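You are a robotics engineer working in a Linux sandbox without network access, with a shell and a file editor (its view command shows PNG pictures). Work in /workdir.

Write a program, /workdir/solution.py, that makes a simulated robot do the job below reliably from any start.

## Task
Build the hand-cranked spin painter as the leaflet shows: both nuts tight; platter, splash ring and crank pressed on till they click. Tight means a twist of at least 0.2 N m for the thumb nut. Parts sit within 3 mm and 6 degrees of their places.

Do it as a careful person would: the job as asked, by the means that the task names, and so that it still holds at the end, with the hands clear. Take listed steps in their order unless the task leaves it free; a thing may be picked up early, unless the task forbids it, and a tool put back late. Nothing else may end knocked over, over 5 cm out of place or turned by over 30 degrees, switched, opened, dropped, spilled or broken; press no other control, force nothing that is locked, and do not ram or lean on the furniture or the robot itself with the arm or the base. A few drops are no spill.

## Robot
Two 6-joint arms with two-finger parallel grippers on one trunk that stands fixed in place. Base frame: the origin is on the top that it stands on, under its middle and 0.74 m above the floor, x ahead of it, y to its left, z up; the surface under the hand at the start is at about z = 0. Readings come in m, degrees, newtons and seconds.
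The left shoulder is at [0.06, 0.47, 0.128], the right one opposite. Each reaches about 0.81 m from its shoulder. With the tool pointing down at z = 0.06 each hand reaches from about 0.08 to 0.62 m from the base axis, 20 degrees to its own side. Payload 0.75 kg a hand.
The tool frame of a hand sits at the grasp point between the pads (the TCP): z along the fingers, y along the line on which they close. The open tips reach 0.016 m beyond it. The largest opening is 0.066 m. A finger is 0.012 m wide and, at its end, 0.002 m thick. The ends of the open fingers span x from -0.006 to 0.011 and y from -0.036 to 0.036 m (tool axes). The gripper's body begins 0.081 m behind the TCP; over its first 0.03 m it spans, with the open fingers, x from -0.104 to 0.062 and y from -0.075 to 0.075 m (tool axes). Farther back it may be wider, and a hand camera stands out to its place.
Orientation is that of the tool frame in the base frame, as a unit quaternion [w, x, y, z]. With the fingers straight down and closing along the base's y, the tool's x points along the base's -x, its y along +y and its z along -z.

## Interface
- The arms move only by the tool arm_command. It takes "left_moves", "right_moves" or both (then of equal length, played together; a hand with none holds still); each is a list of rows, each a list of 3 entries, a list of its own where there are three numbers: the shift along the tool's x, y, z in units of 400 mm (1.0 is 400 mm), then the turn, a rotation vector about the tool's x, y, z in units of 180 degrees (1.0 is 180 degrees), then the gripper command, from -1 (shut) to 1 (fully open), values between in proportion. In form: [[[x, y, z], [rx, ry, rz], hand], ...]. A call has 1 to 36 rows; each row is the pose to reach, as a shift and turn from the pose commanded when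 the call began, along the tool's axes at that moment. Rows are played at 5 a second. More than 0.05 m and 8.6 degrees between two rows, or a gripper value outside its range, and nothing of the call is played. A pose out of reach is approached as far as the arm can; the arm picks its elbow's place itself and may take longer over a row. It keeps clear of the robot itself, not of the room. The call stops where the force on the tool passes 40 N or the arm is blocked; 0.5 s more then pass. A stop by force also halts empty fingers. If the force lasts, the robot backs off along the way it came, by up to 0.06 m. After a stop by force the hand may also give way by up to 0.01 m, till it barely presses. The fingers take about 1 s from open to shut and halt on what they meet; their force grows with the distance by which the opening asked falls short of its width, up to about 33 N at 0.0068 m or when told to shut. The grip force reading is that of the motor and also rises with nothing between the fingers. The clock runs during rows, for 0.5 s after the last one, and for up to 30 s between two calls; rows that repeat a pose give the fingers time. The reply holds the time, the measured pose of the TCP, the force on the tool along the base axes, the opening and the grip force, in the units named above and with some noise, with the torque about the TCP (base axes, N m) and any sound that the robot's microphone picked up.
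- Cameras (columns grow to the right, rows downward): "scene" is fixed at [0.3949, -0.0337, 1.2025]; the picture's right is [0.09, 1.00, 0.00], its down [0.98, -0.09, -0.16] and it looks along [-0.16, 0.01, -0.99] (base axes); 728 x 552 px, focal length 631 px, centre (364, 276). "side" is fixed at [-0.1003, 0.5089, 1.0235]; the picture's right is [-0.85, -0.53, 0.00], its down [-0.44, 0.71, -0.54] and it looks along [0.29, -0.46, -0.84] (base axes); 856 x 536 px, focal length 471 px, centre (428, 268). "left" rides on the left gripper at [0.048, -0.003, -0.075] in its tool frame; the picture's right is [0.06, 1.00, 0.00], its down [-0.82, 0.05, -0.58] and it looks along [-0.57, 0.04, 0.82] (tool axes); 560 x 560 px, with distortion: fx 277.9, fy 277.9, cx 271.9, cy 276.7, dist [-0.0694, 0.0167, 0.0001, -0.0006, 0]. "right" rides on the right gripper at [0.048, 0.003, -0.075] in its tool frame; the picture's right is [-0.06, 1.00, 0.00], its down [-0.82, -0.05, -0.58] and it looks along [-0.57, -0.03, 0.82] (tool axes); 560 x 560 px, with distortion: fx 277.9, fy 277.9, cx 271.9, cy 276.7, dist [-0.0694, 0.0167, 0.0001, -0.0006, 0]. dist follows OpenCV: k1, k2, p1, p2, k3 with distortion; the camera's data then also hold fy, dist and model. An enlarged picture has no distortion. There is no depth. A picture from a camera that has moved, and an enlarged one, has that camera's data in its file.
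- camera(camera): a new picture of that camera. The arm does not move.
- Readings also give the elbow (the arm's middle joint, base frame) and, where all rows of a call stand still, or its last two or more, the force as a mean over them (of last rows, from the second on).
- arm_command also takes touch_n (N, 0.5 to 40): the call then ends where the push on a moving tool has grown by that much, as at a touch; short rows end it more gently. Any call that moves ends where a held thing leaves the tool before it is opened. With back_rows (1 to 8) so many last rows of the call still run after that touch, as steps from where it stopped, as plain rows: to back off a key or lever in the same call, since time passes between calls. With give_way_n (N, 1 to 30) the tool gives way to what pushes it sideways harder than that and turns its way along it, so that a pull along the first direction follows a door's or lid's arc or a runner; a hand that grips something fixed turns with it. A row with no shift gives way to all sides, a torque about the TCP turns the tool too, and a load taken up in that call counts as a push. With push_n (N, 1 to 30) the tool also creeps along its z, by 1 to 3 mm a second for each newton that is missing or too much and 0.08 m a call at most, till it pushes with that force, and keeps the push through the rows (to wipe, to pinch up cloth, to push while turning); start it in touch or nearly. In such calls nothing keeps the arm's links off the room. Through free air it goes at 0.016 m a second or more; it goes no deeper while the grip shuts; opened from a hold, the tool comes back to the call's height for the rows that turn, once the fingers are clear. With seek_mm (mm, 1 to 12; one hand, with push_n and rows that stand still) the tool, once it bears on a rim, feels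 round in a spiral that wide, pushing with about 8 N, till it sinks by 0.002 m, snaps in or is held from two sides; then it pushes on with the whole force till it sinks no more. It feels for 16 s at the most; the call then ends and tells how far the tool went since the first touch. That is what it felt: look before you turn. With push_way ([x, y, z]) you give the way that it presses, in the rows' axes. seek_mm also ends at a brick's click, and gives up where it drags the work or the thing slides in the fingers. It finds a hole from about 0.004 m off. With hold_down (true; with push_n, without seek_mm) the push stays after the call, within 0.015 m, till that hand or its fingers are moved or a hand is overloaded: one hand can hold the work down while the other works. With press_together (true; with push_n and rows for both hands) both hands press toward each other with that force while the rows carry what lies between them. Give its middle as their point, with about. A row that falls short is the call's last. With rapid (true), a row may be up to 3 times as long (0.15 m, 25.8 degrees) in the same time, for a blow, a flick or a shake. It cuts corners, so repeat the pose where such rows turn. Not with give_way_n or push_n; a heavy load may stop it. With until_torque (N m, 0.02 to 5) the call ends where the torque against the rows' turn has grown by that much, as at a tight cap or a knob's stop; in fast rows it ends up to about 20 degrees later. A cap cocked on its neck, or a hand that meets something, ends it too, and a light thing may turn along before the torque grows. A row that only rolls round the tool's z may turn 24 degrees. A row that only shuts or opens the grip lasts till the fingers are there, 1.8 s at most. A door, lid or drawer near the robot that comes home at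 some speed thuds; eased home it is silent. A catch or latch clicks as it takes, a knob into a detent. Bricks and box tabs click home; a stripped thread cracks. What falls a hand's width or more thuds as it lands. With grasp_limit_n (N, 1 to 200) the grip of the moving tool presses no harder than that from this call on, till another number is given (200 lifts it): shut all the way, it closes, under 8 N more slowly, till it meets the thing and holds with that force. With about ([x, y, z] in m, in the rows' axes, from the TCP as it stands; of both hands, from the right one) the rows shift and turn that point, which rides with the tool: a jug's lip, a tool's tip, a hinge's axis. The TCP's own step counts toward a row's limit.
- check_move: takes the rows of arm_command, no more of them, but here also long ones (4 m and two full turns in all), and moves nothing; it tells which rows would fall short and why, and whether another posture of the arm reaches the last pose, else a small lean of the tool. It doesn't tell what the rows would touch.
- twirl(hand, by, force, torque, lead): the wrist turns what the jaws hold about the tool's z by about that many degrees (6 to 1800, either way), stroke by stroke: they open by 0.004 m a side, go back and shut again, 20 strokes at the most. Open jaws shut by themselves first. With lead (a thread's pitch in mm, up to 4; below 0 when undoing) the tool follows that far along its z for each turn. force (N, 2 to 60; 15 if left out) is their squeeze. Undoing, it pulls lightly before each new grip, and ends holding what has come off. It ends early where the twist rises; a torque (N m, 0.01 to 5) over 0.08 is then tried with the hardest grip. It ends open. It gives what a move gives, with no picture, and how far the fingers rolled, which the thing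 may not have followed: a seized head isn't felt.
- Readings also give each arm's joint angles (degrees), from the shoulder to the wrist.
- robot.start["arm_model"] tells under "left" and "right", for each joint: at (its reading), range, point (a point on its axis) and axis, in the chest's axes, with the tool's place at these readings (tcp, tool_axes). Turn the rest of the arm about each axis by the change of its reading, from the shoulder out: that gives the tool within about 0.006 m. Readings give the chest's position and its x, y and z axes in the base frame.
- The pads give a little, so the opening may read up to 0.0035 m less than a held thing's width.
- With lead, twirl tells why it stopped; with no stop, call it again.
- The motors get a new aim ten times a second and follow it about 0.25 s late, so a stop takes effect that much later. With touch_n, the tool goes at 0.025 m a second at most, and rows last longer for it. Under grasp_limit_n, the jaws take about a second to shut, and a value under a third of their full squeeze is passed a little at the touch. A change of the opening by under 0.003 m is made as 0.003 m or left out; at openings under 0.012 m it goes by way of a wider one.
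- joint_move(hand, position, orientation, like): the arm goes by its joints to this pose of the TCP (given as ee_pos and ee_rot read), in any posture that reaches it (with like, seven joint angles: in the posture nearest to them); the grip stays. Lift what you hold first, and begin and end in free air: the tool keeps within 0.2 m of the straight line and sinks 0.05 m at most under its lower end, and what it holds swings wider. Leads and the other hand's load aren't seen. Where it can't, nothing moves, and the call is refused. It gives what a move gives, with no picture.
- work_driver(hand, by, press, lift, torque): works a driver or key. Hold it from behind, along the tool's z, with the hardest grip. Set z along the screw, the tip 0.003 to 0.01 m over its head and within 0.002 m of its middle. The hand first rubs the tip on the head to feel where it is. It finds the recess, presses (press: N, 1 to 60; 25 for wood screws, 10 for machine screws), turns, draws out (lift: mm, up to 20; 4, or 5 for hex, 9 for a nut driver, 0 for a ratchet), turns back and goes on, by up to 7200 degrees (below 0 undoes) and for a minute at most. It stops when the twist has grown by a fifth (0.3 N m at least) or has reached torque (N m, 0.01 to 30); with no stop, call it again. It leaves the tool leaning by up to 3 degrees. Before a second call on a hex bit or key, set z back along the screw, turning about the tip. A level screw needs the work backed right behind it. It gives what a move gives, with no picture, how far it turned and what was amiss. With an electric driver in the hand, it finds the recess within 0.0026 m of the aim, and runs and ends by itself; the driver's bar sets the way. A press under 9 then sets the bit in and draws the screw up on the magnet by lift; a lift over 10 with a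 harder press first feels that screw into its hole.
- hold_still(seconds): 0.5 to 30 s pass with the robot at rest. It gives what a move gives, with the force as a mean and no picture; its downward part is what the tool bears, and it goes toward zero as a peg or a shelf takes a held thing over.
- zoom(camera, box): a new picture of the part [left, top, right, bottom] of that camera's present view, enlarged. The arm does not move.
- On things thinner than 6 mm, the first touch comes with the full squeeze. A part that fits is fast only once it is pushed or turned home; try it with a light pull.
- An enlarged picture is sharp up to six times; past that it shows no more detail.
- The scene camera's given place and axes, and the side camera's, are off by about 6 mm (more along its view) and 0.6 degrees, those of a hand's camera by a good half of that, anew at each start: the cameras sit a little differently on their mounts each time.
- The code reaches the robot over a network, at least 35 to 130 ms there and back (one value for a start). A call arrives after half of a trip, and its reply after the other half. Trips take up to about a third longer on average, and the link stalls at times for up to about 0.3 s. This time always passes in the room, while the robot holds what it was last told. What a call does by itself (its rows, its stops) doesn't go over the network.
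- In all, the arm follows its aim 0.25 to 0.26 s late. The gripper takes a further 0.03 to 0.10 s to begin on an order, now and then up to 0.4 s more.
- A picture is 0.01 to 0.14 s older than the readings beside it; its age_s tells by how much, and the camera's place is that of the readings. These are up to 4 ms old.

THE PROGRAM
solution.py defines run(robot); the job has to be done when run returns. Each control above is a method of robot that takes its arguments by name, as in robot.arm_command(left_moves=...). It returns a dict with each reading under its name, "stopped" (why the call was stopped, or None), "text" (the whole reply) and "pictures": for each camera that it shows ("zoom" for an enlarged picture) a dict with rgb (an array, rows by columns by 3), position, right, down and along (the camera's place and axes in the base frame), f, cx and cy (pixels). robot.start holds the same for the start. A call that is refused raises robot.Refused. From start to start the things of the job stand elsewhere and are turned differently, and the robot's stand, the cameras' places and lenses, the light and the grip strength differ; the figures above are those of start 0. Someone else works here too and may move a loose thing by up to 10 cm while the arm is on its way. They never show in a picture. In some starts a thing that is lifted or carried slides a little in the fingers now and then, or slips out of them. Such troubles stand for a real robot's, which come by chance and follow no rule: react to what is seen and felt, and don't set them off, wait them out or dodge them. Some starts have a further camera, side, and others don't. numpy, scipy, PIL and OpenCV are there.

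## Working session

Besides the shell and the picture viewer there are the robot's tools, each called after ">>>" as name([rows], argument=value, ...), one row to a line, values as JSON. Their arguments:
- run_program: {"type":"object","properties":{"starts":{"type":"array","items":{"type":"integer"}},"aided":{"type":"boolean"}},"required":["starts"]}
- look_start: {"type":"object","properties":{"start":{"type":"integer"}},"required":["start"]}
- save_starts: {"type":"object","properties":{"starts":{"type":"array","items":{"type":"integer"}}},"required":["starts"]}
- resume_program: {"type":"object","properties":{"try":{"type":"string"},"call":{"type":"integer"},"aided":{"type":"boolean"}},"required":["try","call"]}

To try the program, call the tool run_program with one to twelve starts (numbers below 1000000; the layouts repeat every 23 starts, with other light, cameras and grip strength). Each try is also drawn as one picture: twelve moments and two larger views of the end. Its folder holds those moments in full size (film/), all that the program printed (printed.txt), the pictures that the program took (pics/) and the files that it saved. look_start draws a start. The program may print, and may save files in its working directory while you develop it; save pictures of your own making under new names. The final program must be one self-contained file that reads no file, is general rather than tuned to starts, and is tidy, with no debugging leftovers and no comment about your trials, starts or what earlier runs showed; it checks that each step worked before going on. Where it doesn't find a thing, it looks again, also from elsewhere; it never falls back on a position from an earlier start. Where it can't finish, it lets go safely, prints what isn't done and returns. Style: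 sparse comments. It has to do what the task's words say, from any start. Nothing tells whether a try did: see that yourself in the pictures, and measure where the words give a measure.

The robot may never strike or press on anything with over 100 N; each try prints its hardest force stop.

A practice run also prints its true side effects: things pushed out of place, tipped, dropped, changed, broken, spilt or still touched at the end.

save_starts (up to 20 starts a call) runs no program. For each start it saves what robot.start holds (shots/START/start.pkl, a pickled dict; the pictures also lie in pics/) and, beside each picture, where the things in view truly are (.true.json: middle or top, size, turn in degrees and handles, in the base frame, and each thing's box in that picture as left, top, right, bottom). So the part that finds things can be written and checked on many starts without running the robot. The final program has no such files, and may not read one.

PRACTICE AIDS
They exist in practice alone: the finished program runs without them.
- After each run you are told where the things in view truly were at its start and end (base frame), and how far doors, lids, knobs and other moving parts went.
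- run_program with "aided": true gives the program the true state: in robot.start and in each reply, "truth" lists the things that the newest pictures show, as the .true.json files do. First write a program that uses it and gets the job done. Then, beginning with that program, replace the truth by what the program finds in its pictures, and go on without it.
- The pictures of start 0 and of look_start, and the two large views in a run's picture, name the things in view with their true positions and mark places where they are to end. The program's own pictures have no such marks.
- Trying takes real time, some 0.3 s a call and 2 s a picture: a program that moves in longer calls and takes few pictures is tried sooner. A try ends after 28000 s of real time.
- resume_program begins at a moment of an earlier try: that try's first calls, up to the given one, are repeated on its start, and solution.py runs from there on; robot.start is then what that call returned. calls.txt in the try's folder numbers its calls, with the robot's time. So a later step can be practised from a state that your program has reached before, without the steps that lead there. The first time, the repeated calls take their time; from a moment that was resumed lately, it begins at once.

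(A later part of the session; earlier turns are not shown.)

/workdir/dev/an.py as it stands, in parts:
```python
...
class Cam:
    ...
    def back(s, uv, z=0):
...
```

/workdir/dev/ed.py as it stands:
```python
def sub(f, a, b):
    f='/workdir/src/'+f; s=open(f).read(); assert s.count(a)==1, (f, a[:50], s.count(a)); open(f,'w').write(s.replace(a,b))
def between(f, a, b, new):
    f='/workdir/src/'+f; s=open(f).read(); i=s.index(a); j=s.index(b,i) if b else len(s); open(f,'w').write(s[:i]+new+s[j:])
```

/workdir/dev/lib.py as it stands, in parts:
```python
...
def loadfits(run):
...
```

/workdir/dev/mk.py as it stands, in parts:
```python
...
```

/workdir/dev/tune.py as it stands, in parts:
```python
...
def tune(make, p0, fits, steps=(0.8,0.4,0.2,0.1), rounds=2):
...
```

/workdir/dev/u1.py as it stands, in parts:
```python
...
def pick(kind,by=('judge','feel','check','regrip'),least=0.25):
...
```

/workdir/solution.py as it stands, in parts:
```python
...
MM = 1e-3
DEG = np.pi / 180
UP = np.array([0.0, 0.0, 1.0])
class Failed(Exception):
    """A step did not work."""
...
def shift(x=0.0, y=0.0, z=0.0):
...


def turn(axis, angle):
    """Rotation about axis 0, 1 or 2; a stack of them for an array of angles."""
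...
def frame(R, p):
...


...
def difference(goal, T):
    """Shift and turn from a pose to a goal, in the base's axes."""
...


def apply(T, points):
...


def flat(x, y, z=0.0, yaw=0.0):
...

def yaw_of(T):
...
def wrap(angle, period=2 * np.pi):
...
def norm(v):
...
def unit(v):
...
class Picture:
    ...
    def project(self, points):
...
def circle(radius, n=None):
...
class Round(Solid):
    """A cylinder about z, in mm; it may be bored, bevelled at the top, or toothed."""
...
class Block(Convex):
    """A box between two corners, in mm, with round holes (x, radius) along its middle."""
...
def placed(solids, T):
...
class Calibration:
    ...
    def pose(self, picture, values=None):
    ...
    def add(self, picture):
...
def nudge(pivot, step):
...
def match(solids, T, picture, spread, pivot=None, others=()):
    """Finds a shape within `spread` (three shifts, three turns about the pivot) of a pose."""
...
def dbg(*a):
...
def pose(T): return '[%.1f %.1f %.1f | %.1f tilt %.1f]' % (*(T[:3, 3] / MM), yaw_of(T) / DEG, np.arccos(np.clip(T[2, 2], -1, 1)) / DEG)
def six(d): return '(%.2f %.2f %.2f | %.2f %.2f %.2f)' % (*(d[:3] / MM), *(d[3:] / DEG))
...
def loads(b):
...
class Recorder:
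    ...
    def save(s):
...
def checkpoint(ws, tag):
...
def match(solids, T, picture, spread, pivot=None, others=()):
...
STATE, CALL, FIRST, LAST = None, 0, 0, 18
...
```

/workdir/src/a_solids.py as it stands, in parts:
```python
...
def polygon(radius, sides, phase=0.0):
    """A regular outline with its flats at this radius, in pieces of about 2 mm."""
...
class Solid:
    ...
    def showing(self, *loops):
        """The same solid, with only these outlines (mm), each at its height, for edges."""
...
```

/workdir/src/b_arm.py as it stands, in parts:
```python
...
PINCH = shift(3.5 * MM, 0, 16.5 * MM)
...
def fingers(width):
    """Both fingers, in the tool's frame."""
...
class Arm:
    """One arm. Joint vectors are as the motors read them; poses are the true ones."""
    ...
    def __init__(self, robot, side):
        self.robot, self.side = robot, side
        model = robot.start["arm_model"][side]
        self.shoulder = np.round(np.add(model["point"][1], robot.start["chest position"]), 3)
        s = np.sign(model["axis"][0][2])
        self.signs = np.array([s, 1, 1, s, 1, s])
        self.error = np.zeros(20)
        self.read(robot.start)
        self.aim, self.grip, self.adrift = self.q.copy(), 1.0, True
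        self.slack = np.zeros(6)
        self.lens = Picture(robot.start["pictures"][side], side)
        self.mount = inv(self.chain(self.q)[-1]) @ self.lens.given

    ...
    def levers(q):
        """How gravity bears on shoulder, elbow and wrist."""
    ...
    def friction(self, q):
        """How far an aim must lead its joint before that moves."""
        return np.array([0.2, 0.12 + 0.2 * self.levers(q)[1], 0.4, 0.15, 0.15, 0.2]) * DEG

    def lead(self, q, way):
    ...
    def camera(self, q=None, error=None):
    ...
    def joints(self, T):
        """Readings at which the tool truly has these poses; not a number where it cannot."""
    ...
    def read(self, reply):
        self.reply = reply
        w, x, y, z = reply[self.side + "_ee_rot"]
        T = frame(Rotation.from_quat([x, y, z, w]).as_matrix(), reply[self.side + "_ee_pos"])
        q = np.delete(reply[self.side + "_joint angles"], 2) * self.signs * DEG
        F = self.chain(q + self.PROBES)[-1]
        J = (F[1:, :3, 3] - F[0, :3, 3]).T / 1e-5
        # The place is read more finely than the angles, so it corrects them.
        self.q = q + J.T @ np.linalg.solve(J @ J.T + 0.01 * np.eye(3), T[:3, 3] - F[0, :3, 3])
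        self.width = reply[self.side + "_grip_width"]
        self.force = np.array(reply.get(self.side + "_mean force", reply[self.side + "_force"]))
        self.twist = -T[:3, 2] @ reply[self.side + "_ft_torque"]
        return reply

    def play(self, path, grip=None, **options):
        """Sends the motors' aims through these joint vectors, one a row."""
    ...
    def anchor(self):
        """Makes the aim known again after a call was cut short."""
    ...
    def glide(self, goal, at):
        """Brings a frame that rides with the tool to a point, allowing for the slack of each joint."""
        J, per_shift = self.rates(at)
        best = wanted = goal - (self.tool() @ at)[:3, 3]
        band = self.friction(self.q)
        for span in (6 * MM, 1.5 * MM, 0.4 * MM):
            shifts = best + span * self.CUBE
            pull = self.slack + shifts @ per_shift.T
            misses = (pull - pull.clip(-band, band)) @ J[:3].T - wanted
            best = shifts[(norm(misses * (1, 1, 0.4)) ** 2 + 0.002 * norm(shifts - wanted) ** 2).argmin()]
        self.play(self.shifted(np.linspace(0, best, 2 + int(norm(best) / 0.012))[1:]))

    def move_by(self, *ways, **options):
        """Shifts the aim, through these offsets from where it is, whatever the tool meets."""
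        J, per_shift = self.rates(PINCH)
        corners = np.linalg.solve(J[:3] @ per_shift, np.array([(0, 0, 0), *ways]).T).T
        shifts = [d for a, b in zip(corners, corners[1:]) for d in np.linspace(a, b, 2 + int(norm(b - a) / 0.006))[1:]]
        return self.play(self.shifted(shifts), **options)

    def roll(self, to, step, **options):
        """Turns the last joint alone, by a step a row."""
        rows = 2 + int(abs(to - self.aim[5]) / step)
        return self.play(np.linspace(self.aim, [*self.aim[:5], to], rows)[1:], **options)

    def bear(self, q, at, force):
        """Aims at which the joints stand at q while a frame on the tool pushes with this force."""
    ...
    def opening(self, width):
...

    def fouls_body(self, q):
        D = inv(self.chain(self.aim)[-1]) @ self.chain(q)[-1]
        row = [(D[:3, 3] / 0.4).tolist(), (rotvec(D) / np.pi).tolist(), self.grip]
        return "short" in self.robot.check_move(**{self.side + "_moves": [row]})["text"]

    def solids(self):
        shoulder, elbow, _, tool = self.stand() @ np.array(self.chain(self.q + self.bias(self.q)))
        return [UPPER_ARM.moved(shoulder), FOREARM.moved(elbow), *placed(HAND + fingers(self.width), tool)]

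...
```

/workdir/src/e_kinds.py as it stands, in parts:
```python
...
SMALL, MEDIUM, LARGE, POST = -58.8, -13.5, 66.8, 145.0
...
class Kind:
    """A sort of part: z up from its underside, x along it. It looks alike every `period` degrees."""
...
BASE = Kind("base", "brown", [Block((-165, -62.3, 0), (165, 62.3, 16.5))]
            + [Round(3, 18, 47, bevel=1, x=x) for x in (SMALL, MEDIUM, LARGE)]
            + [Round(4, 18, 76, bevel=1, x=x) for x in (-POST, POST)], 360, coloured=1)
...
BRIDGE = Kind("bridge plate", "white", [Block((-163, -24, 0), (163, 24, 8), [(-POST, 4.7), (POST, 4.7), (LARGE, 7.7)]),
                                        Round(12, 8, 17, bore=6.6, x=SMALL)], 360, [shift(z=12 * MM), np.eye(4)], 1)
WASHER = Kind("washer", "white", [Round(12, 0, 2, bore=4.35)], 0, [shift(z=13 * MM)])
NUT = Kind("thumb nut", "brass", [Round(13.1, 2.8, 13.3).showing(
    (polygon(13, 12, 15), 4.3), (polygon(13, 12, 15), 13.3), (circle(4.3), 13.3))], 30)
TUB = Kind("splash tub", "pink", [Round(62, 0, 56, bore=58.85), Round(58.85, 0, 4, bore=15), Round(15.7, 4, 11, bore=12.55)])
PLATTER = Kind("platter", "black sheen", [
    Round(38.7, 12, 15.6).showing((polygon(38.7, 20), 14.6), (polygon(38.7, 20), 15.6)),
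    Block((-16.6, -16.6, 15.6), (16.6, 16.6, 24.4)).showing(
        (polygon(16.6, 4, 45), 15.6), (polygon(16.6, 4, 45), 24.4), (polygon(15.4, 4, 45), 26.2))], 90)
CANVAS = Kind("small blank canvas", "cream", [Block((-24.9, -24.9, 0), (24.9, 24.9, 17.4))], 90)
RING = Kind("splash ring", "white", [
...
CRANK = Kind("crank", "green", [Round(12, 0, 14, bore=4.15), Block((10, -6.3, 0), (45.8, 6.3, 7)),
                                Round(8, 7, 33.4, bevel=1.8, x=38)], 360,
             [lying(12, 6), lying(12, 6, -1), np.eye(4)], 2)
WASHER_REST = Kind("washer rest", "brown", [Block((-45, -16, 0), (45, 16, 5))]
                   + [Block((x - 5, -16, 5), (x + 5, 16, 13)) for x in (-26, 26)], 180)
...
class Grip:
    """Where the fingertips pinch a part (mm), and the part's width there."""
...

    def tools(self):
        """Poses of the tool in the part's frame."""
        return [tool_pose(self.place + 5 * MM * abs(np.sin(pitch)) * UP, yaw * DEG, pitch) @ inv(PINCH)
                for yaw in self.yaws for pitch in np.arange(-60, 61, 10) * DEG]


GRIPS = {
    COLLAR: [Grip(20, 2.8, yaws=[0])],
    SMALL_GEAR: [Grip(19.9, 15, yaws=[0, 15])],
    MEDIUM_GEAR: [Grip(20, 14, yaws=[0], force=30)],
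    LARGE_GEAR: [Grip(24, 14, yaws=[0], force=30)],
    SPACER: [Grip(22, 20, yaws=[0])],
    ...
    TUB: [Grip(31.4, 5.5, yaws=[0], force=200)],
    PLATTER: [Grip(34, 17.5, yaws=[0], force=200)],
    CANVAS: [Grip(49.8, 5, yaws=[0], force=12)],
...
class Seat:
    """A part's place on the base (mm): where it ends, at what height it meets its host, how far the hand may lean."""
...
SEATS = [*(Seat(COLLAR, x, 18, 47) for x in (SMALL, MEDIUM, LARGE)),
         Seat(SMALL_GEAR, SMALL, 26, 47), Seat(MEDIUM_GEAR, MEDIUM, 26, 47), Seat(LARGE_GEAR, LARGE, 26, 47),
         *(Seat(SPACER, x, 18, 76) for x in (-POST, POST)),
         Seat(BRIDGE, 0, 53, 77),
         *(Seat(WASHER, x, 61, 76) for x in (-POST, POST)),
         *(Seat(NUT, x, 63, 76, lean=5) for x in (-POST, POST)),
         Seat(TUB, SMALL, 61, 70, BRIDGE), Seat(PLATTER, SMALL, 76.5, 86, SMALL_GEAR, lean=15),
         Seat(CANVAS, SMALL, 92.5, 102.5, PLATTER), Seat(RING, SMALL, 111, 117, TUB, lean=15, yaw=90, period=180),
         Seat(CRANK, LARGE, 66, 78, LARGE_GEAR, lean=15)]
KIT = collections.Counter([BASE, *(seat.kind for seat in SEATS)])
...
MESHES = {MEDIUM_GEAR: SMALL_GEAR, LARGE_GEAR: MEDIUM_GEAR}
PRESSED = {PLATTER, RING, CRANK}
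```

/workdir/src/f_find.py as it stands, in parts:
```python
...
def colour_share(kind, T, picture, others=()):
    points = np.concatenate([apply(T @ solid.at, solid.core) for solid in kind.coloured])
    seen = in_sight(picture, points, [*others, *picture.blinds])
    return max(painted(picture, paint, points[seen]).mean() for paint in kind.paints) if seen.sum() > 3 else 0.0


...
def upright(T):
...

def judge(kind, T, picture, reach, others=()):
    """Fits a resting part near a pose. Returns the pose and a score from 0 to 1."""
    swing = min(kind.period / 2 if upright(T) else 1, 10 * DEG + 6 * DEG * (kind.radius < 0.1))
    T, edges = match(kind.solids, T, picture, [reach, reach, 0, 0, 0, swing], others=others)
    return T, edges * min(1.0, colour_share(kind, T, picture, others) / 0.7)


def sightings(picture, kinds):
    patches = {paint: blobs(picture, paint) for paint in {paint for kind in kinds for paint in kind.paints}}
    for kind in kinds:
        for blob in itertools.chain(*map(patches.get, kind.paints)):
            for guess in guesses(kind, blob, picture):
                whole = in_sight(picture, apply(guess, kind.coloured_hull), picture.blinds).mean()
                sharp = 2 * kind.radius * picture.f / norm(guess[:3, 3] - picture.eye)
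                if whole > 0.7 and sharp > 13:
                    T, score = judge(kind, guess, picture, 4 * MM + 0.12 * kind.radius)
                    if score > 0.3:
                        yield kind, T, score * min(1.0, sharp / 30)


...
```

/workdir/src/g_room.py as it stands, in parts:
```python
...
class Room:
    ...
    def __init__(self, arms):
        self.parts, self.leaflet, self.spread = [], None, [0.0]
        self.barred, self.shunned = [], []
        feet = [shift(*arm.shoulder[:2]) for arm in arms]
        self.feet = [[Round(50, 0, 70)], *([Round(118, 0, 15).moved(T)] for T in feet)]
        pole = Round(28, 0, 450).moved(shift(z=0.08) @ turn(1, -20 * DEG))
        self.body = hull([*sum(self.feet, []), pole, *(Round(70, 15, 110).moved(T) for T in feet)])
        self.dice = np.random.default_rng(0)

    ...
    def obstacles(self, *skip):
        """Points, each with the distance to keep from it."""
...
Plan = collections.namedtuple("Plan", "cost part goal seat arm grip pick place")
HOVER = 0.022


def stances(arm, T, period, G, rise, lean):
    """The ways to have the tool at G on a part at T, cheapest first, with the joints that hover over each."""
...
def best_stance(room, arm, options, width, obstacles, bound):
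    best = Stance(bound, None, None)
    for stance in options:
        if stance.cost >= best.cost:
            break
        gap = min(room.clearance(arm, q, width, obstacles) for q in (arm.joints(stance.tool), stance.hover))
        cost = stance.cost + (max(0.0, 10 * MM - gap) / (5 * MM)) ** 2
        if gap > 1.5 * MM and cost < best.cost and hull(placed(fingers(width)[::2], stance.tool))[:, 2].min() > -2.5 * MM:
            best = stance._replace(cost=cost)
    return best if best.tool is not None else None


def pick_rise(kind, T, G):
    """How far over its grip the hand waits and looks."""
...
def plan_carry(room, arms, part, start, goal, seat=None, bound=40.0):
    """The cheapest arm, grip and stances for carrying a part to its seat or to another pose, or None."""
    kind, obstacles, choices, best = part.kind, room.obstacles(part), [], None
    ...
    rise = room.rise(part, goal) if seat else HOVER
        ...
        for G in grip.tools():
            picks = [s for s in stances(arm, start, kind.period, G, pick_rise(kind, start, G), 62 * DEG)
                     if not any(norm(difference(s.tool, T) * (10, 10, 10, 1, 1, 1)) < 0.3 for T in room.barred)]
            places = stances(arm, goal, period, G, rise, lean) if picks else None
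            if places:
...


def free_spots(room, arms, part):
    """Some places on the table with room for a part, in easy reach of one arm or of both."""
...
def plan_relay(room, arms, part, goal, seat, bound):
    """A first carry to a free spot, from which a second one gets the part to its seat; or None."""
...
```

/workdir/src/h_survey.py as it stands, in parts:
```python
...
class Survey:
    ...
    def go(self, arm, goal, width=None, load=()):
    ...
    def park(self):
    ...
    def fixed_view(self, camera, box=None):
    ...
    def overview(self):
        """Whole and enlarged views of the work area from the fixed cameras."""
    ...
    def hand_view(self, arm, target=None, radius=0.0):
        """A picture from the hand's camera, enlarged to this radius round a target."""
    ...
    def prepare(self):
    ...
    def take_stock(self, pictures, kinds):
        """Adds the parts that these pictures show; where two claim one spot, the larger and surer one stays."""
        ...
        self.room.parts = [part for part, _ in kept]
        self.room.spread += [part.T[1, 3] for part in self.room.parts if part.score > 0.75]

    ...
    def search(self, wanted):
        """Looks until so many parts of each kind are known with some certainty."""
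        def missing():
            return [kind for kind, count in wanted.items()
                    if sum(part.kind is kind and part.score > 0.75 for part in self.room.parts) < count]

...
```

View /workdir/v/f.png

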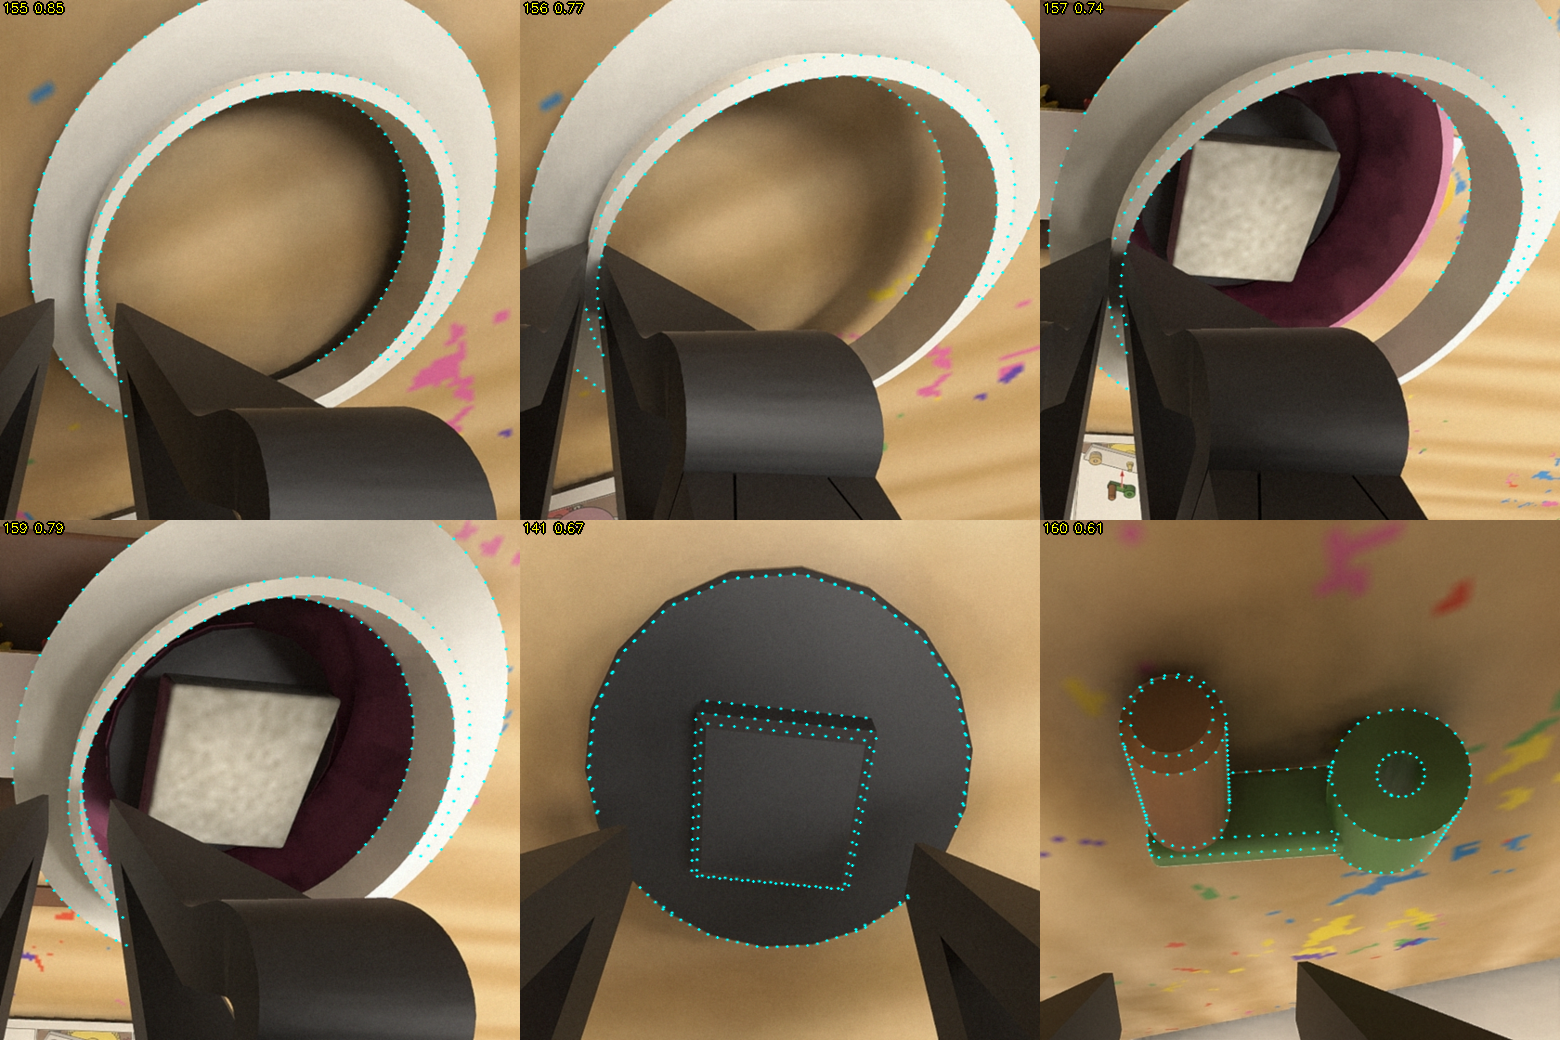

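```bash
cd /workdir/dev; cat > u3.py <<'E'
from tune import *
A=loadfits('025_start1'); B=loadfits('025_start5')
tune(lambda r,lo,r2,hi,b,sh,t,top:[Round(r,12,hi-1).showing((polygon(r,20),lo),(polygon(r2,20),hi)),Block((-b,-b,hi),(b,b,sh)).showing((polygon(b,4,45),hi),(polygon(b,4,45),sh),(polygon(t,4,45),top))],[39.5,14.6,38.6,15.6,16.8,24.4,15.4,26.2],[A[i] for i in (141,142,143,145)]+[B[-1]],steps=(0.4,0.2,0.1))
E
python u3.py
cat > ../src/i_hands.py <<'E'


# ---------------------------------------------------------------- handling parts

def equivalent(kind, goal, T):
    """The pose nearest to T in which a part looks as it does at the goal."""
    D = inv(goal) @ T
    angle = np.arctan2(D[1, 0] - D[0, 1], D[0, 0] + D[1, 1])
    return goal @ turn(2, angle - wrap(angle, kind.period) if kind.period else angle)


def excess(kind, T, goal):
    """How far the highest point of a part at T stands over where it would at the goal."""
    return (apply(T, kind.hull) - apply(equivalent(kind, goal, T), kind.hull))[:, 2].max()


class Handling(Survey):
    """Takes parts, carries them and lets them go."""

    def __init__(self, robot):
        super().__init__(robot)
        self.held = self.hold = self.grip = self.pinch = None

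    @property
    def carried(self):
        """The pose of the part in the hand."""
        return self.active.tool() @ self.hold

    def close_up(self, kind, T, margin):
        points = apply(T, kind.hull)
        middle = (points.min(0) + points.max(0)) / 2
        return self.hand_view(self.active, middle, norm(points - middle).max() + margin)

    def inspect(self, part):
        """Measures a loose part from close by; one that isn't there is forgotten."""
        kind, others = part.kind, self.room.solids(part)
        picture = self.close_up(kind, part.T, 12 * MM)
        T, edges, colour = judge(kind, part.T, picture, 8 * MM, others)
        dbg('inspect', kind.name, pose(T), '%.2f %.2f' % (edges, colour))
        if edges < 0.42 or colour < 0.2:
            self.room.parts.remove(part)
            raise Failed(f"the {kind.name} was not where it had been seen")
        part.T, part.score = equivalent(kind, T, part.T), max(part.score, 1.0)

    def approach(self, point, at, within=0.6 * MM):
        """Lowers a frame on the tool to a point in ever shorter steps, on a slant that turns no joint back."""
        arm, outward = self.active, unit((point - self.active.shoulder) * (1, 1, 0))
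        for attempt in range(3):
            slant = 0.15 * outward - 0.1 * np.sign(arm.slack[0]) * np.cross(UP, outward)
            if attempt:
                arm.glide(point + 12 * MM * (UP + slant), at)
            for _ in range(14):
                height = (arm.tool() @ at)[2, 3] - point[2]
                if height > 3.5 * MM and arm.force[2] > 9:
                    raise Failed("the hand met something on its way down")
                if height < 0.8 * MM or arm.force[2] > 9:
                    break
                height = max(0.0, height - np.clip(0.4 * height, 2.2 * MM, 20 * MM))
                arm.glide(point + height * UP + min(height, 15 * MM) * slant, at)
                dbg('   approach', ((arm.tool() @ at)[:3, 3] - point) / MM, arm.force)
            if norm((arm.tool() @ at)[:2, 3] - point[:2]) < within:
                break

    def lower(self, point, step, force=4.0):
        """Lowers the held part to a point, or until it bears on something."""
        arm, free = self.active, np.clip(self.active.force[2], -1, 2)
        for _ in range(int(abs(self.carried[2, 3] - point[2]) / step) + 5):
            height = self.carried[2, 3] - point[2]
            if height < 0.6 * MM or arm.force[2] > free + force:
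                break
            arm.glide(point + max(0.0, height - step) * UP, self.hold)
            dbg('   lower', (self.carried[:3, 3] - point) / MM, arm.force)

    def lift(self, height):
        arm = self.active
        top = (arm.tool() @ PINCH)[:3, 3] + height * UP
        if arm.force[2] > 5 or arm.adrift:
            arm.relax()
        arm.glide(top, PINCH)

    def take(self, plan):
        arm, part = plan.arm, plan.part
        kind, G = part.kind, inv(part.T) @ plan.pick.tool
        rise = pick_rise(kind, part.T, G)
        self.go(arm, plan.pick.hover, plan.grip.opening)
        self.inspect(part)
        if norm(difference(part.T @ G, arm.tool())[3:]) > 2 * DEG:
            self.go(arm, arm.joints(shift(z=rise) @ part.T @ G))
        self.approach((part.T @ G @ PINCH)[:3, 3], PINCH, 1.5 * MM)
        arm.play([arm.aim] * 3, -1.0, grasp_limit_n=plan.grip.force)
        dbg('grasp width', arm.width, plan.grip.width, arm.reply[arm.side + '_grasp_force'])
        if not plan.grip.fits(arm.width):
            arm.play([arm.aim] * 2, arm.opening(min(arm.width + 12 * MM, Arm.OPEN)))
            raise Failed(f"the fingers missed the {kind.name}")
        self.room.parts.remove(part)
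        self.held, self.grip, self.hold = part, plan.grip, inv(arm.tool()) @ part.T
        self.pinch = (G @ PINCH)[:3, 3]
        self.hold[1, 3] -= apply(self.hold, self.pinch)[1]
        self.lift(max(rise, self.room.rise(part, part.T)))
        self.feel()

    def feel(self):
        """Measures how the part lies in the fingers."""
        arm, kind = self.active, self.held.kind
        if not self.grip.fits(arm.width):
            raise Failed(f"the {kind.name} has left the fingers")
        picture = self.close_up(kind, self.carried, 8 * MM)
        tool, fits = arm.tool(picture.joints), []
        pivot = frame(tool[:3, :3], apply(tool @ self.hold, self.pinch))
        spin = 3 * DEG * (kind.period > 0)
        for slide, swing in ((2 * MM, 3 * DEG), (5 * MM, 8 * DEG), (10 * MM, 20 * DEG)):
            spread = [slide, 2 * MM, slide, 3 * DEG, swing, spin]
            fits.append(match(kind.solids, tool @ self.hold, picture, spread, pivot))
            if fits[-1][1] > 0.6:
                break
        T, score = max(fits, key=lambda fit: fit[1] - 0.1 * (fit is not fits[0]))
        dbg('feel', kind.name, six(difference(inv(tool) @ T, self.hold)), '%.2f' % score, 'width', arm.width)
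        if score < 0.35:
            raise Failed(f"the {kind.name} is not seen in the fingers")
        self.hold = inv(tool) @ T

    def carry(self, goal, tool, rise, within):
        """Brings the held part over a pose, with the tool about as planned. Returns that pose."""
        arm, kind = self.active, self.held.kind
        for k in range(4):
            goal = equivalent(kind, goal, tool @ self.hold)
            off = difference(shift(z=rise) @ goal, self.carried)
            dbg('   carry', six(off))
            if k and norm(off[3:]) < within:
                break
            self.go(arm, arm.joints(shift(z=rise) @ goal @ inv(self.hold)), load=placed(kind.solids, self.hold))
            self.feel()
        return goal

    def release(self, T, rise):
        arm, part = self.active, self.held
        arm.play([arm.aim] * 2, arm.opening(self.grip.opening))
        part.T, self.held = T, None
        self.room.parts.append(part)
        self.lift(rise)

    def set_down(self, goal, tool):
        goal = self.carry(goal, tool, HOVER, 2 * DEG)
        self.approach(goal[:3, 3] + 3 * MM * UP, self.hold, 3 * MM)
        self.lower(goal[:3, 3] - MM * UP, 2.5 * MM, 2.5)
        goal[:2, 3] = self.carried[:2, 3]
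        self.release(goal, pick_rise(self.held.kind, goal, inv(self.hold)))

    def free_hand(self):
        """Lifts the hand clear, and puts what it still holds back where it was, or on a free spot."""
        arm, part, room = self.active, self.held, self.room
        if part and arm.width < 0.8 * MM:
            part = self.held = None
        if not part:
            return self.lift(HOVER) if arm and arm.tool()[2, 3] < 0.15 else None
        self.lift(room.rise(part, self.carried))
        with contextlib.suppress(Failed):
            self.feel()
        spots = [flat(*spot, 0.0, yaw_of(self.carried)) for spot in free_spots(room, [arm], part)]
        for T in [part.T] * bool(part.T[2, 3] < 0.015) + spots:
            options = stances(arm, T, part.kind.period, inv(self.hold), HOVER, 62 * DEG)
            if stance := best_stance(room, arm, options, self.grip.opening, room.obstacles(), 60):
                return self.set_down(T, stance.tool)
        raise Failed(f"there is no place to put the {part.kind.name} down")
E
cat > ../src/j_build.py <<'E'


# ---------------------------------------------------------------- building

class Workshop(Handling):
    """Fits the parts one by one."""

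    ATTEMPTS = 7

    def part(self, kind):
        return max((part for part in self.room.parts if part.kind is kind), key=lambda part: (part.fitted, part.score))

    @property
    def work(self):
        return [part for part in self.room.parts if part.fitted]

    def work_solids(self):
        return placed([solid for part in self.work for solid in part.solids], inv(self.part(BASE).T))

    def move_work(self, T):
        """Notes that the base, with all that is on it, stands at this pose."""
        D = T @ inv(self.part(BASE).T)
        for part in self.work:
            part.T = D @ part.T

    def goal(self, seat):
        base, host = self.part(BASE), self.part(seat.host)
        T = base.T @ seat.at
        T[:2, 3] = (host.T @ seat.at if seat.host in (BASE, BRIDGE) else host.T)[:2, 3]
        if seat.kind is CANVAS:
            T[:3, :3] = host.T[:3, :3]
        if seat.kind in MESHES:
            other = self.part(MESHES[seat.kind])
            phase = wrap(yaw_of(other.T) - yaw_of(base.T), other.kind.period) / other.kind.period
            T = T @ turn(2, np.pi + (0.5 - phase) * seat.kind.period)
        return T

    def find_work(self):
        """Looks for the base far and wide, with the fixed camera."""
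        base, solids = self.part(BASE), self.work_solids()
        uv = self.fixed["scene"].project(base.T[:3, 3])
        low = np.clip(uv - 160, 0, self.fixed["scene"].size - 320)
        picture = self.fixed_view("scene", (*low, *(low + 320)))
        starts = [search(solids, base.T @ turn(2, yaw), picture, shift(*base.T[:3, 3]), np.array([0.12, 0.12, 0, 0, 0, 0]))[0]
                  for yaw in np.arange(-40, 41, 5) * DEG]
        fits = [match(solids, T, picture, [8 * MM, 8 * MM, 0, 0, 0, 4 * DEG]) for T in [base.T, *starts]]
        T, score = max(fits, key=lambda fit: fit[1] - 0.05 * (fit is not fits[0]))
        dbg('find_work', six(difference(T, base.T)), '%.2f %.2f' % (score, fits[0][1]))
        if score > 0.4:
            self.move_work(T)

    def track(self, seat):
        """Measures where the work stands now, for it slides easily."""
        picture, fits = self.hand_view(self.active), []
        for reach, swing in ((6 * MM, 1.5 * DEG), (25 * MM, 6 * DEG)):
            fits.append(match(self.work_solids(), self.part(BASE).T, picture, [reach, reach, 0, 0, 0, swing],
                              shift(*self.goal(seat)[:3, 3]), self.room.solids(*self.work)))
            if fits[-1][1] > 0.55:
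                break
        T, score = max(fits, key=lambda fit: fit[1])
        if score < 0.4:
            raise Failed("the base was not where it had been seen")
        self.move_work(T)

    def sight(self, seat):
        """Measures the pin or rim that takes this seat's part."""
        self.track(seat)
        if seat.kind is BRIDGE:
            return
        host, board = self.part(seat.host), seat.host in (BASE, BRIDGE)
        mouth = self.goal(seat)[:3, 3] + seat.depth * UP
        pegs = [solid for solid in host.kind.solids[board:] if norm((host.T @ solid.at)[:2, 3] - mouth[:2]) < 3 * MM]
        picture = self.hand_view(self.active, mouth, 20 * MM + host.kind.radius * (seat.host in (PLATTER, TUB)))
        swing = 0 if board else min(host.kind.period / 2, 45 * DEG if seat.kind is CANVAS else 4 * DEG)
        T, score = match(pegs, host.T, picture, [2.5 * MM, 2.5 * MM, 0, 0, 0, swing], others=self.room.solids(host))
        dbg('sight', six(difference(T, host.T)), '%.2f' % score)
        if score < 0.35:
            raise Failed(f"the place of the {seat.kind.name} is not seen")
        if seat.host is BASE:
            self.move_work(T)
        else:
            host.T = T
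        if seat.kind in MESHES:
            other = self.part(MESHES[seat.kind])
            other.T = match(other.kind.solids, other.T, self.close_up(other.kind, other.T, 5 * MM),
                            [MM, MM, 0, 0, 0, other.kind.period / 2], others=self.room.solids(other))[0]

    def wiggle(self, radius):
        """Moves the held part round a small circle, rocking it about its axis and bearing down lightly."""
        arm, kind, middle = self.active, self.held.kind, shift(*self.carried[:3, 3])
        sway = (kind.period > 0 and kind is not NUT) / kind.radius
        steps = [(x, y, 0, 0, 0, (x + y) * sway * 0.7) for x, y in [*circle(radius, 8), (0, 0)]]
        q = arm.joints(np.array([nudge(middle, step) @ arm.tool() for step in steps]))
        arm.play(arm.bear(arm.q, self.hold, -3 * UP) + q - q[-1])

    def sink(self, goal, height, step):
        """Lowers the held part to a height over its seat, wiggling it where it catches."""
        for radius in np.array([0, 1.5, 2.5, 3.5]) * MM:
            if radius:
                self.wiggle(radius)
                dbg('wiggled', six(difference(self.carried, goal)), self.active.force)
            self.lower(goal[:3, 3] + height * UP, step)
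            self.feel()
            dbg('sunk', '%.1f' % (height / MM), six(difference(self.carried, goal)), '%.1f' % (excess(self.held.kind, self.carried, goal) / MM - height / MM), self.active.force)
            if excess(self.held.kind, self.carried, goal) < height + 2.8 * MM:
                return
        raise Failed(f"the {self.held.kind.name} does not go down")

    def insert(self, seat, goal):
        entry = max(seat.depth - 5 * MM, MM)
        self.approach(goal[:3, 3] + (seat.depth + 2 * MM) * UP, self.hold)
        self.sink(goal, entry, 2.5 * MM)
        goal[:2, 3] = self.carried[:2, 3]
        if seat.kind is not NUT and entry > 1.5 * MM:
            self.sink(goal, MM + max(0.0, 2 * MM - self.grip.place[2]), 5 * MM)

    def regrip(self, nut):
        """Opens, turns the hand back as far as it goes and takes the nut again."""
        arm, hub = self.active, shift(MM, 0, PINCH[2, 3])
        arm.play([arm.aim], arm.opening(GRIPS[NUT][0].opening))
        arm.anchor()
        arm.roll(-140 * DEG, 22 * DEG)
        T, score = match(NUT.solids, nut.T, self.close_up(NUT, nut.T, 6 * MM), [3 * MM, 3 * MM, 3 * MM, 0, 0, 15 * DEG])
        dbg('nut', pose(T), '%.2f' % score, 'hub', (arm.tool() @ hub)[:3, 3] / MM, arm.twist, 'J6', arm.q[5] / DEG)
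        if score < 0.4:
            raise Failed("the thumb nut is not seen on its post")
        nut.T, point = T, np.r_[T[:2, 3], 66 * MM]
        if np.any(abs((arm.tool() @ hub)[:3, 3] - point) > np.array([1.2, 1.2, 2]) * MM):
            arm.glide(point + 8 * MM * UP, hub)
            self.approach(point, hub, MM)
        arm.play([arm.aim] * 3, -1.0, grasp_limit_n=200)
        dbg('  gripped', (arm.tool() @ hub)[:3, 3] / MM, arm.width, arm.twist, arm.force)
        if not GRIPS[NUT][0].fits(arm.width):
            raise Failed("the fingers missed the thumb nut")

    def tighten(self):
        """Turns on, a little at a time, and returns the greatest twist that the nut bore."""
        arm, twists = self.active, [0.0]
        while len(twists) < 11 and np.mean(twists[-2:]) < 0.33 and arm.aim[5] < 160 * DEG:
            arm.roll(arm.aim[5] + 4 * DEG, 22 * DEG)
            twists.append(arm.twist)
        arm.roll(arm.q[5], 22 * DEG)
        dbg('tighten', np.array(twists), arm.width)
        return np.convolve(twists, (0.5, 0.5)).max()

    def screw(self, seat, nut):
        """Runs the nut down its post stroke by stroke, and tightens it."""
        arm, borne = self.active, []
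        for _ in range(16):
            self.regrip(nut)
            start = arm.q[5]
            stopped = not borne and arm.roll(155 * DEG, 12 * DEG, until_torque=0.12)["stopped"]
            dbg('stroke', (arm.q[5] - start) / DEG, arm.twist, arm.force, arm.width, stopped)
            nut.T = shift(z=-1.25 * MM * (arm.q[5] - start) / (2 * np.pi)) @ nut.T
            if stopped:
                borne = [0.0]
            elif borne:
                borne.append(self.tighten())
                if max(borne) > (0.33 if len(borne) < 4 else 0.27):
                    return
                if borne[-1] < 0.15:
                    borne = []
        raise Failed("the thumb nut does not get tight")

    def press(self, goal):
        """Pushes the held part down ever harder until it clicks."""
        arm, R = self.active, (goal @ inv(self.hold))[:3, :3]
        arm.sounds.clear()
        for force in (6, 10, 14, 18, 22, 26, 30, 34, 37):
            q = arm.joints(frame(R, self.carried[:3, 3] - R @ self.hold[:3, 3]))
            reply = arm.play(np.linspace(arm.aim, arm.bear(q, PINCH, -force * UP), 4)[1:])
            dbg('   press', force, six(difference(self.carried, goal)), arm.force)
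            if reply["stopped"] or arm.sounds:
                break
        arm.relax()
        dbg('   relieved', six(difference(self.carried, goal)), arm.force)
        return bool(arm.sounds)

    def check(self, seat, part):
        """Makes sure that a part sits on its seat; if it doesn't, it counts as loose again."""
        kind = part.kind
        self.track(seat)
        goal = equivalent(kind, self.goal(seat), part.T)
        tilt = 3 * DEG * (kind.radius > 0.035)
        T, score = match(kind.solids, goal, self.close_up(kind, goal, 10 * MM),
                         [MM, MM, 6 * MM, tilt, tilt, min(kind.period / 2, 15 * DEG)], others=self.room.solids(part))
        dbg('check', kind.name, six(difference(T, goal)), '%.2f' % score, 'excess %.1f' % (excess(kind, T, goal) / MM))
        part.T = flat(*T[:2, 3], goal[2, 3], yaw_of(T))
        part.fitted = True

    def plan(self, seat):
        """The next carry: straight to the seat, or by way of a free spot where that spares an awkward reach."""
        room, arms, goal = self.room, self.arms.values(), self.goal(seat)
        fitted = sum(part.kind is seat.kind for part in self.work)
        self.search({seat.kind: fitted + 1})
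        loose = [part for part in room.parts if part.kind is seat.kind and not part.fitted]
        loose = sorted(loose, key=lambda part: -part.score)[:KIT[seat.kind] - fitted]
        loose = [part for part in loose if part.score > SURE] or loose
        plans = [plan for part in loose if (plan := plan_carry(room, arms, part, part.T, goal, seat))]
        best = min(plans, key=lambda plan: plan.cost, default=None)
        bound = best.cost - (25 if seat.kind in (WASHER, BRIDGE) else 4) if best else 60
        if bound > 0:
            best = next(filter(None, (plan_relay(room, arms, part, goal, seat, bound) for part in loose)), best)
        if best is None:
            raise Failed(f"no hand can bring the {seat.kind.name}" if loose else f"the {seat.kind.name} is not found")
        dbg('plan', seat.kind.name, pose(best.part.T), 'direct' if best.seat else 'relay ' + pose(best.goal), best.arm.side, '%.1f %.1f %.1f' % (best.cost, best.pick.cost, best.place.cost), (best.arm.joints(best.pick.tool) / DEG).round(), (best.arm.joints(best.place.tool) / DEG).round())
        room.tried += [best.pick.tool, best.place.tool]
        return best

    def fit(self, seat):
        for _ in range(3):
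            if (plan := self.plan(seat)).seat:
                break
            self.take(plan)
            self.set_down(plan.goal, plan.place.tool)
        else:
            raise Failed(f"the {seat.kind.name} cannot be brought into reach")
        part = plan.part
        self.go(plan.arm, plan.place.hover, plan.grip.opening)
        self.sight(seat)
        self.take(plan)
        rise = self.room.rise(part, self.goal(seat))
        goal = self.carry(self.goal(seat), plan.place.tool, rise, (0.6 if part.kind.radius > 0.06 else 1.2) * DEG)
        self.insert(seat, goal)
        if part.kind in PRESSED and not self.press(goal):
            dbg('NO CLICK')
        if part.kind is NUT:
            part.T, self.held = flat(*self.carried[:3, 3], yaw_of(self.carried)), None
            self.room.parts.append(part)
            self.screw(seat, part)
            self.held = self.room.parts.pop()
        self.release(goal, rise)
        self.check(seat, part)

    def regroup(self, seat):
        """After a step has failed: frees the hand, steps back and takes stock again."""
        self.free_hand()
        self.park()
        self.find_work()
        for part in self.room.parts:
            part.score *= 1.0 if part.fitted else 0.85
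        self.take_stock(self.overview(), [*{later.kind for later in SEATS[SEATS.index(seat):]}, WASHER_REST])

    def persist(self, seat):
        self.room.tried = []
        for attempt in range(self.ATTEMPTS):
            try:
                if attempt:
                    self.regroup(seat)
                return self.fit(seat)
            except (Failed, self.robot.Refused) as trouble:
                dbg('TROUBLE', trouble)
                print(f"{seat.kind.name}: {trouble}")
        raise Failed(f"the {seat.kind.name} could not be fitted")
E
cat > /tmp/e.py <<'E'
from ed import *
sub('b_arm.py','np.array([0.2, 0.12 + 0.2 * self.levers(q)[1], 0.4, 0.15, 0.15, 0.2])','np.array([0.3, 0.12 + 0.2 * self.levers(q)[1], 0.55, 0.15, 0.15, 0.2])')
sub('b_arm.py','(6 * MM, 1.5 * MM, 0.4 * MM)','(9 * MM, 2 * MM, 0.5 * MM)')
sub('b_arm.py','0.002 * norm(shifts - wanted) ** 2','(shifts - wanted) ** 2 @ (0.008, 0.008, 0.001)')
sub('b_arm.py','''        self.error = np.zeros(20)
''','''        self.error, self.sounds = np.zeros(20), []
''')
sub('b_arm.py','''        self.twist = -T''','''        self.sounds += [reply["heard"]] if "heard" in reply else []
        self.twist = -T''')
between('b_arm.py','    def move_by(','    def roll(','''    def relax(self):
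        """Stops pushing on whatever the tool has met."""
        self.anchor()
        self.play(np.linspace(self.aim, self.lead(self.q, 0), 5)[1:])

''')
between('b_arm.py','    def fouls_body(','    def solids(','')
sub('e_kinds.py','''    def tools(self):''','''    def fits(self, width):
        return max(self.width - 4.5 * MM, 0.8 * MM) < width < self.width + 3 * MM

    def tools(self):''')
between('f_find.py','def judge(','def sightings','''def judge(kind, T, picture, reach, others=()):
    """Fits a resting part near a pose. Returns the pose and how well its edges and its colour agree, from 0 to 1."""
    swing = min(kind.period / 2 if upright(T) else 1, 10 * DEG + 6 * DEG * (kind.radius < 0.1))
    T, edges = match(kind.solids, T, picture, [reach, reach, 0, 0, 0, swing], others=others)
    return T, edges, colour_share(kind, T, picture, others)


''')
sub('f_find.py','''                    T, score = judge(kind, guess, picture, 4 * MM + 0.12 * kind.radius)
''','''                    T, edges, colour = judge(kind, guess, picture, 4 * MM + 0.12 * kind.radius)
                    score = edges * min(1.0, colour / 0.7)
''')
sub('f_find.py','[*others, *picture.blinds])\n    return max(','[*others, *picture.blinds, *placed(kind.solids[len(kind.coloured):], T) * (kind is CRANK)])\n    return max(')
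sub('g_room.py','self.barred, self.shunned = [], []','self.tried, self.shunned = [], []')
sub('g_room.py','''            picks = [s for s in stances(arm, start, kind.period, G, pick_rise(kind, start, G), 62 * DEG)
                     if not any(norm(difference(s.tool, T) * (10, 10, 10, 1, 1, 1)) < 0.3 for T in room.barred)]
''','''            picks = stances(arm, start, kind.period, G, pick_rise(kind, start, G), 62 * DEG)
''')
sub('g_room.py','''        cost = stance.cost + (max(0.0, 10 * MM - gap) / (5 * MM)) ** 2
''','''        tried = sum(norm(difference(stance.tool, T) * (20, 20, 20, 1, 1, 0.5)) < 0.15 for T in room.tried)
        cost = stance.cost + (max(0.0, 10 * MM - gap) / (5 * MM)) ** 2 + 2 * tried ** 2
''')
sub('g_room.py','HOVER = 0.022\n','HOVER = 0.022\nSURE = 0.75\n')
sub('h_survey.py','if part.score > 0.75]','if part.score > SURE]')
sub('h_survey.py','part.score > 0.75 for','part.score > SURE for')
E
python - < /tmp/e.py
cat > main.py <<'E'

def run(robot):
    robot = Recorder(robot); t = time.time(); k = -1
    try:
        if STATE:
            ws = loads(base64.b64decode(STATE)); robot.n = CALL
        else:
            ws = Workshop(robot); ws.prepare(); ws.part(BASE).fitted = True
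            for p in ws.room.parts: dbg(p.kind.name, pose(p.T), round(p.score, 2))
        for k in range(FIRST, LAST):
            checkpoint(ws, k); dbg('==== seat', k, SEATS[k].kind.name, 'real', round(time.time() - t), 'clock', robot.t)
            ws.persist(SEATS[k])
        checkpoint(ws, LAST); ws.park(); ws.overview(); print('done')
    except Exception:
        dbg(traceback.format_exc()); print(k, traceback.format_exc()[-80:]); checkpoint(ws, 'x')
    finally:
        robot.save()
E
python mk.py; python -c "import ast;ast.parse(open('../solution.py').read())"; python -m pyflakes ../solution.py 2>&1 | head
```

```text
start [39.5, 14.6, 38.6, 15.6, 16.8, 24.4, 15.4, 26.2] 0.477
end [39.4, 14.5, 38.4, 15.8, 16.4, 25.0, 15.3, 26.7] 0.617 [0.64 0.68 0.6  0.71 0.44]
python3.13: No module named pyflakes
```

```bash
cd /workdir/dev; cat > /tmp/e.py <<'E'
from ed import *
between('e_kinds.py','PLATTER = Kind(','CANVAS = Kind','''PLATTER = Kind("platter", "black sheen", [
    Round(39.4, 12, 14.8).showing((polygon(39.4, 20), 14.5), (polygon(38.4, 20), 15.8)),
    Block((-16.4, -16.4, 15.8), (16.4, 16.4, 25)).showing(
        (polygon(16.4, 4, 45), 15.8), (polygon(16.4, 4, 45), 25), (polygon(15.3, 4, 45), 26.7))], 90)
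''')
sub('e_kinds.py','Grip(34, 17.5,','Grip(33.4, 17.5,')
sub('e_kinds.py','Seat(PLATTER, SMALL, 76.5,','Seat(PLATTER, SMALL, 75.7,')
sub('e_kinds.py','Seat(CANVAS, SMALL, 92.5,','Seat(CANVAS, SMALL, 91,')
E
python - < /tmp/e.py; python mk.py; cat > names.py <<'E'
"""crude undefined-name check"""
import ast,builtins,sys
src=open(sys.argv[1] if len(sys.argv)>1 else '/workdir/solution.py').read(); t=ast.parse(src)
defined=set(dir(builtins)); attrs=set()
for n in ast.walk(t):
    if isinstance(n,(ast.FunctionDef,ast.ClassDef)): defined.add(n.name); attrs.add(n.name)
    elif isinstance(n,ast.Name) and isinstance(n.ctx,ast.Store): defined.add(n.id); attrs.add(n.id)
    elif isinstance(n,ast.arg): defined.add(n.arg)
    elif isinstance(n,ast.alias): defined.add((n.asname or n.name).split('.')[0])
    elif isinstance(n,ast.ExceptHandler) and n.name: defined.add(n.name)
    elif isinstance(n,ast.Attribute) and isinstance(n.ctx,ast.Store): attrs.add(n.attr)
used={n.id for n in ast.walk(t) if isinstance(n,ast.Name) and isinstance(n.ctx,ast.Load)}|{n.attr for n in ast.walk(t) if isinstance(n,ast.Attribute) and isinstance(n.ctx,ast.Load)}
print('undefined',{n.id for n in ast.walk(t) if isinstance(n,ast.Name)}-defined)
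print('attrs',{n.attr for n in ast.walk(t) if isinstance(n,ast.Attribute) and isinstance(n.value,ast.Name) and n.value.id in('self','arm','room','part','kind','seat','plan','picture','grip')}-attrs)
print('unused',{n.name for n in ast.walk(t) if isinstance(n,(ast.FunctionDef,ast.ClassDef)) and not n.name.startswith('__')}-used)
E
python names.py
```

```text
undefined set()
attrs set()
unused {'persistent_id', 'run', 'persistent_load', 'inverted'}
```

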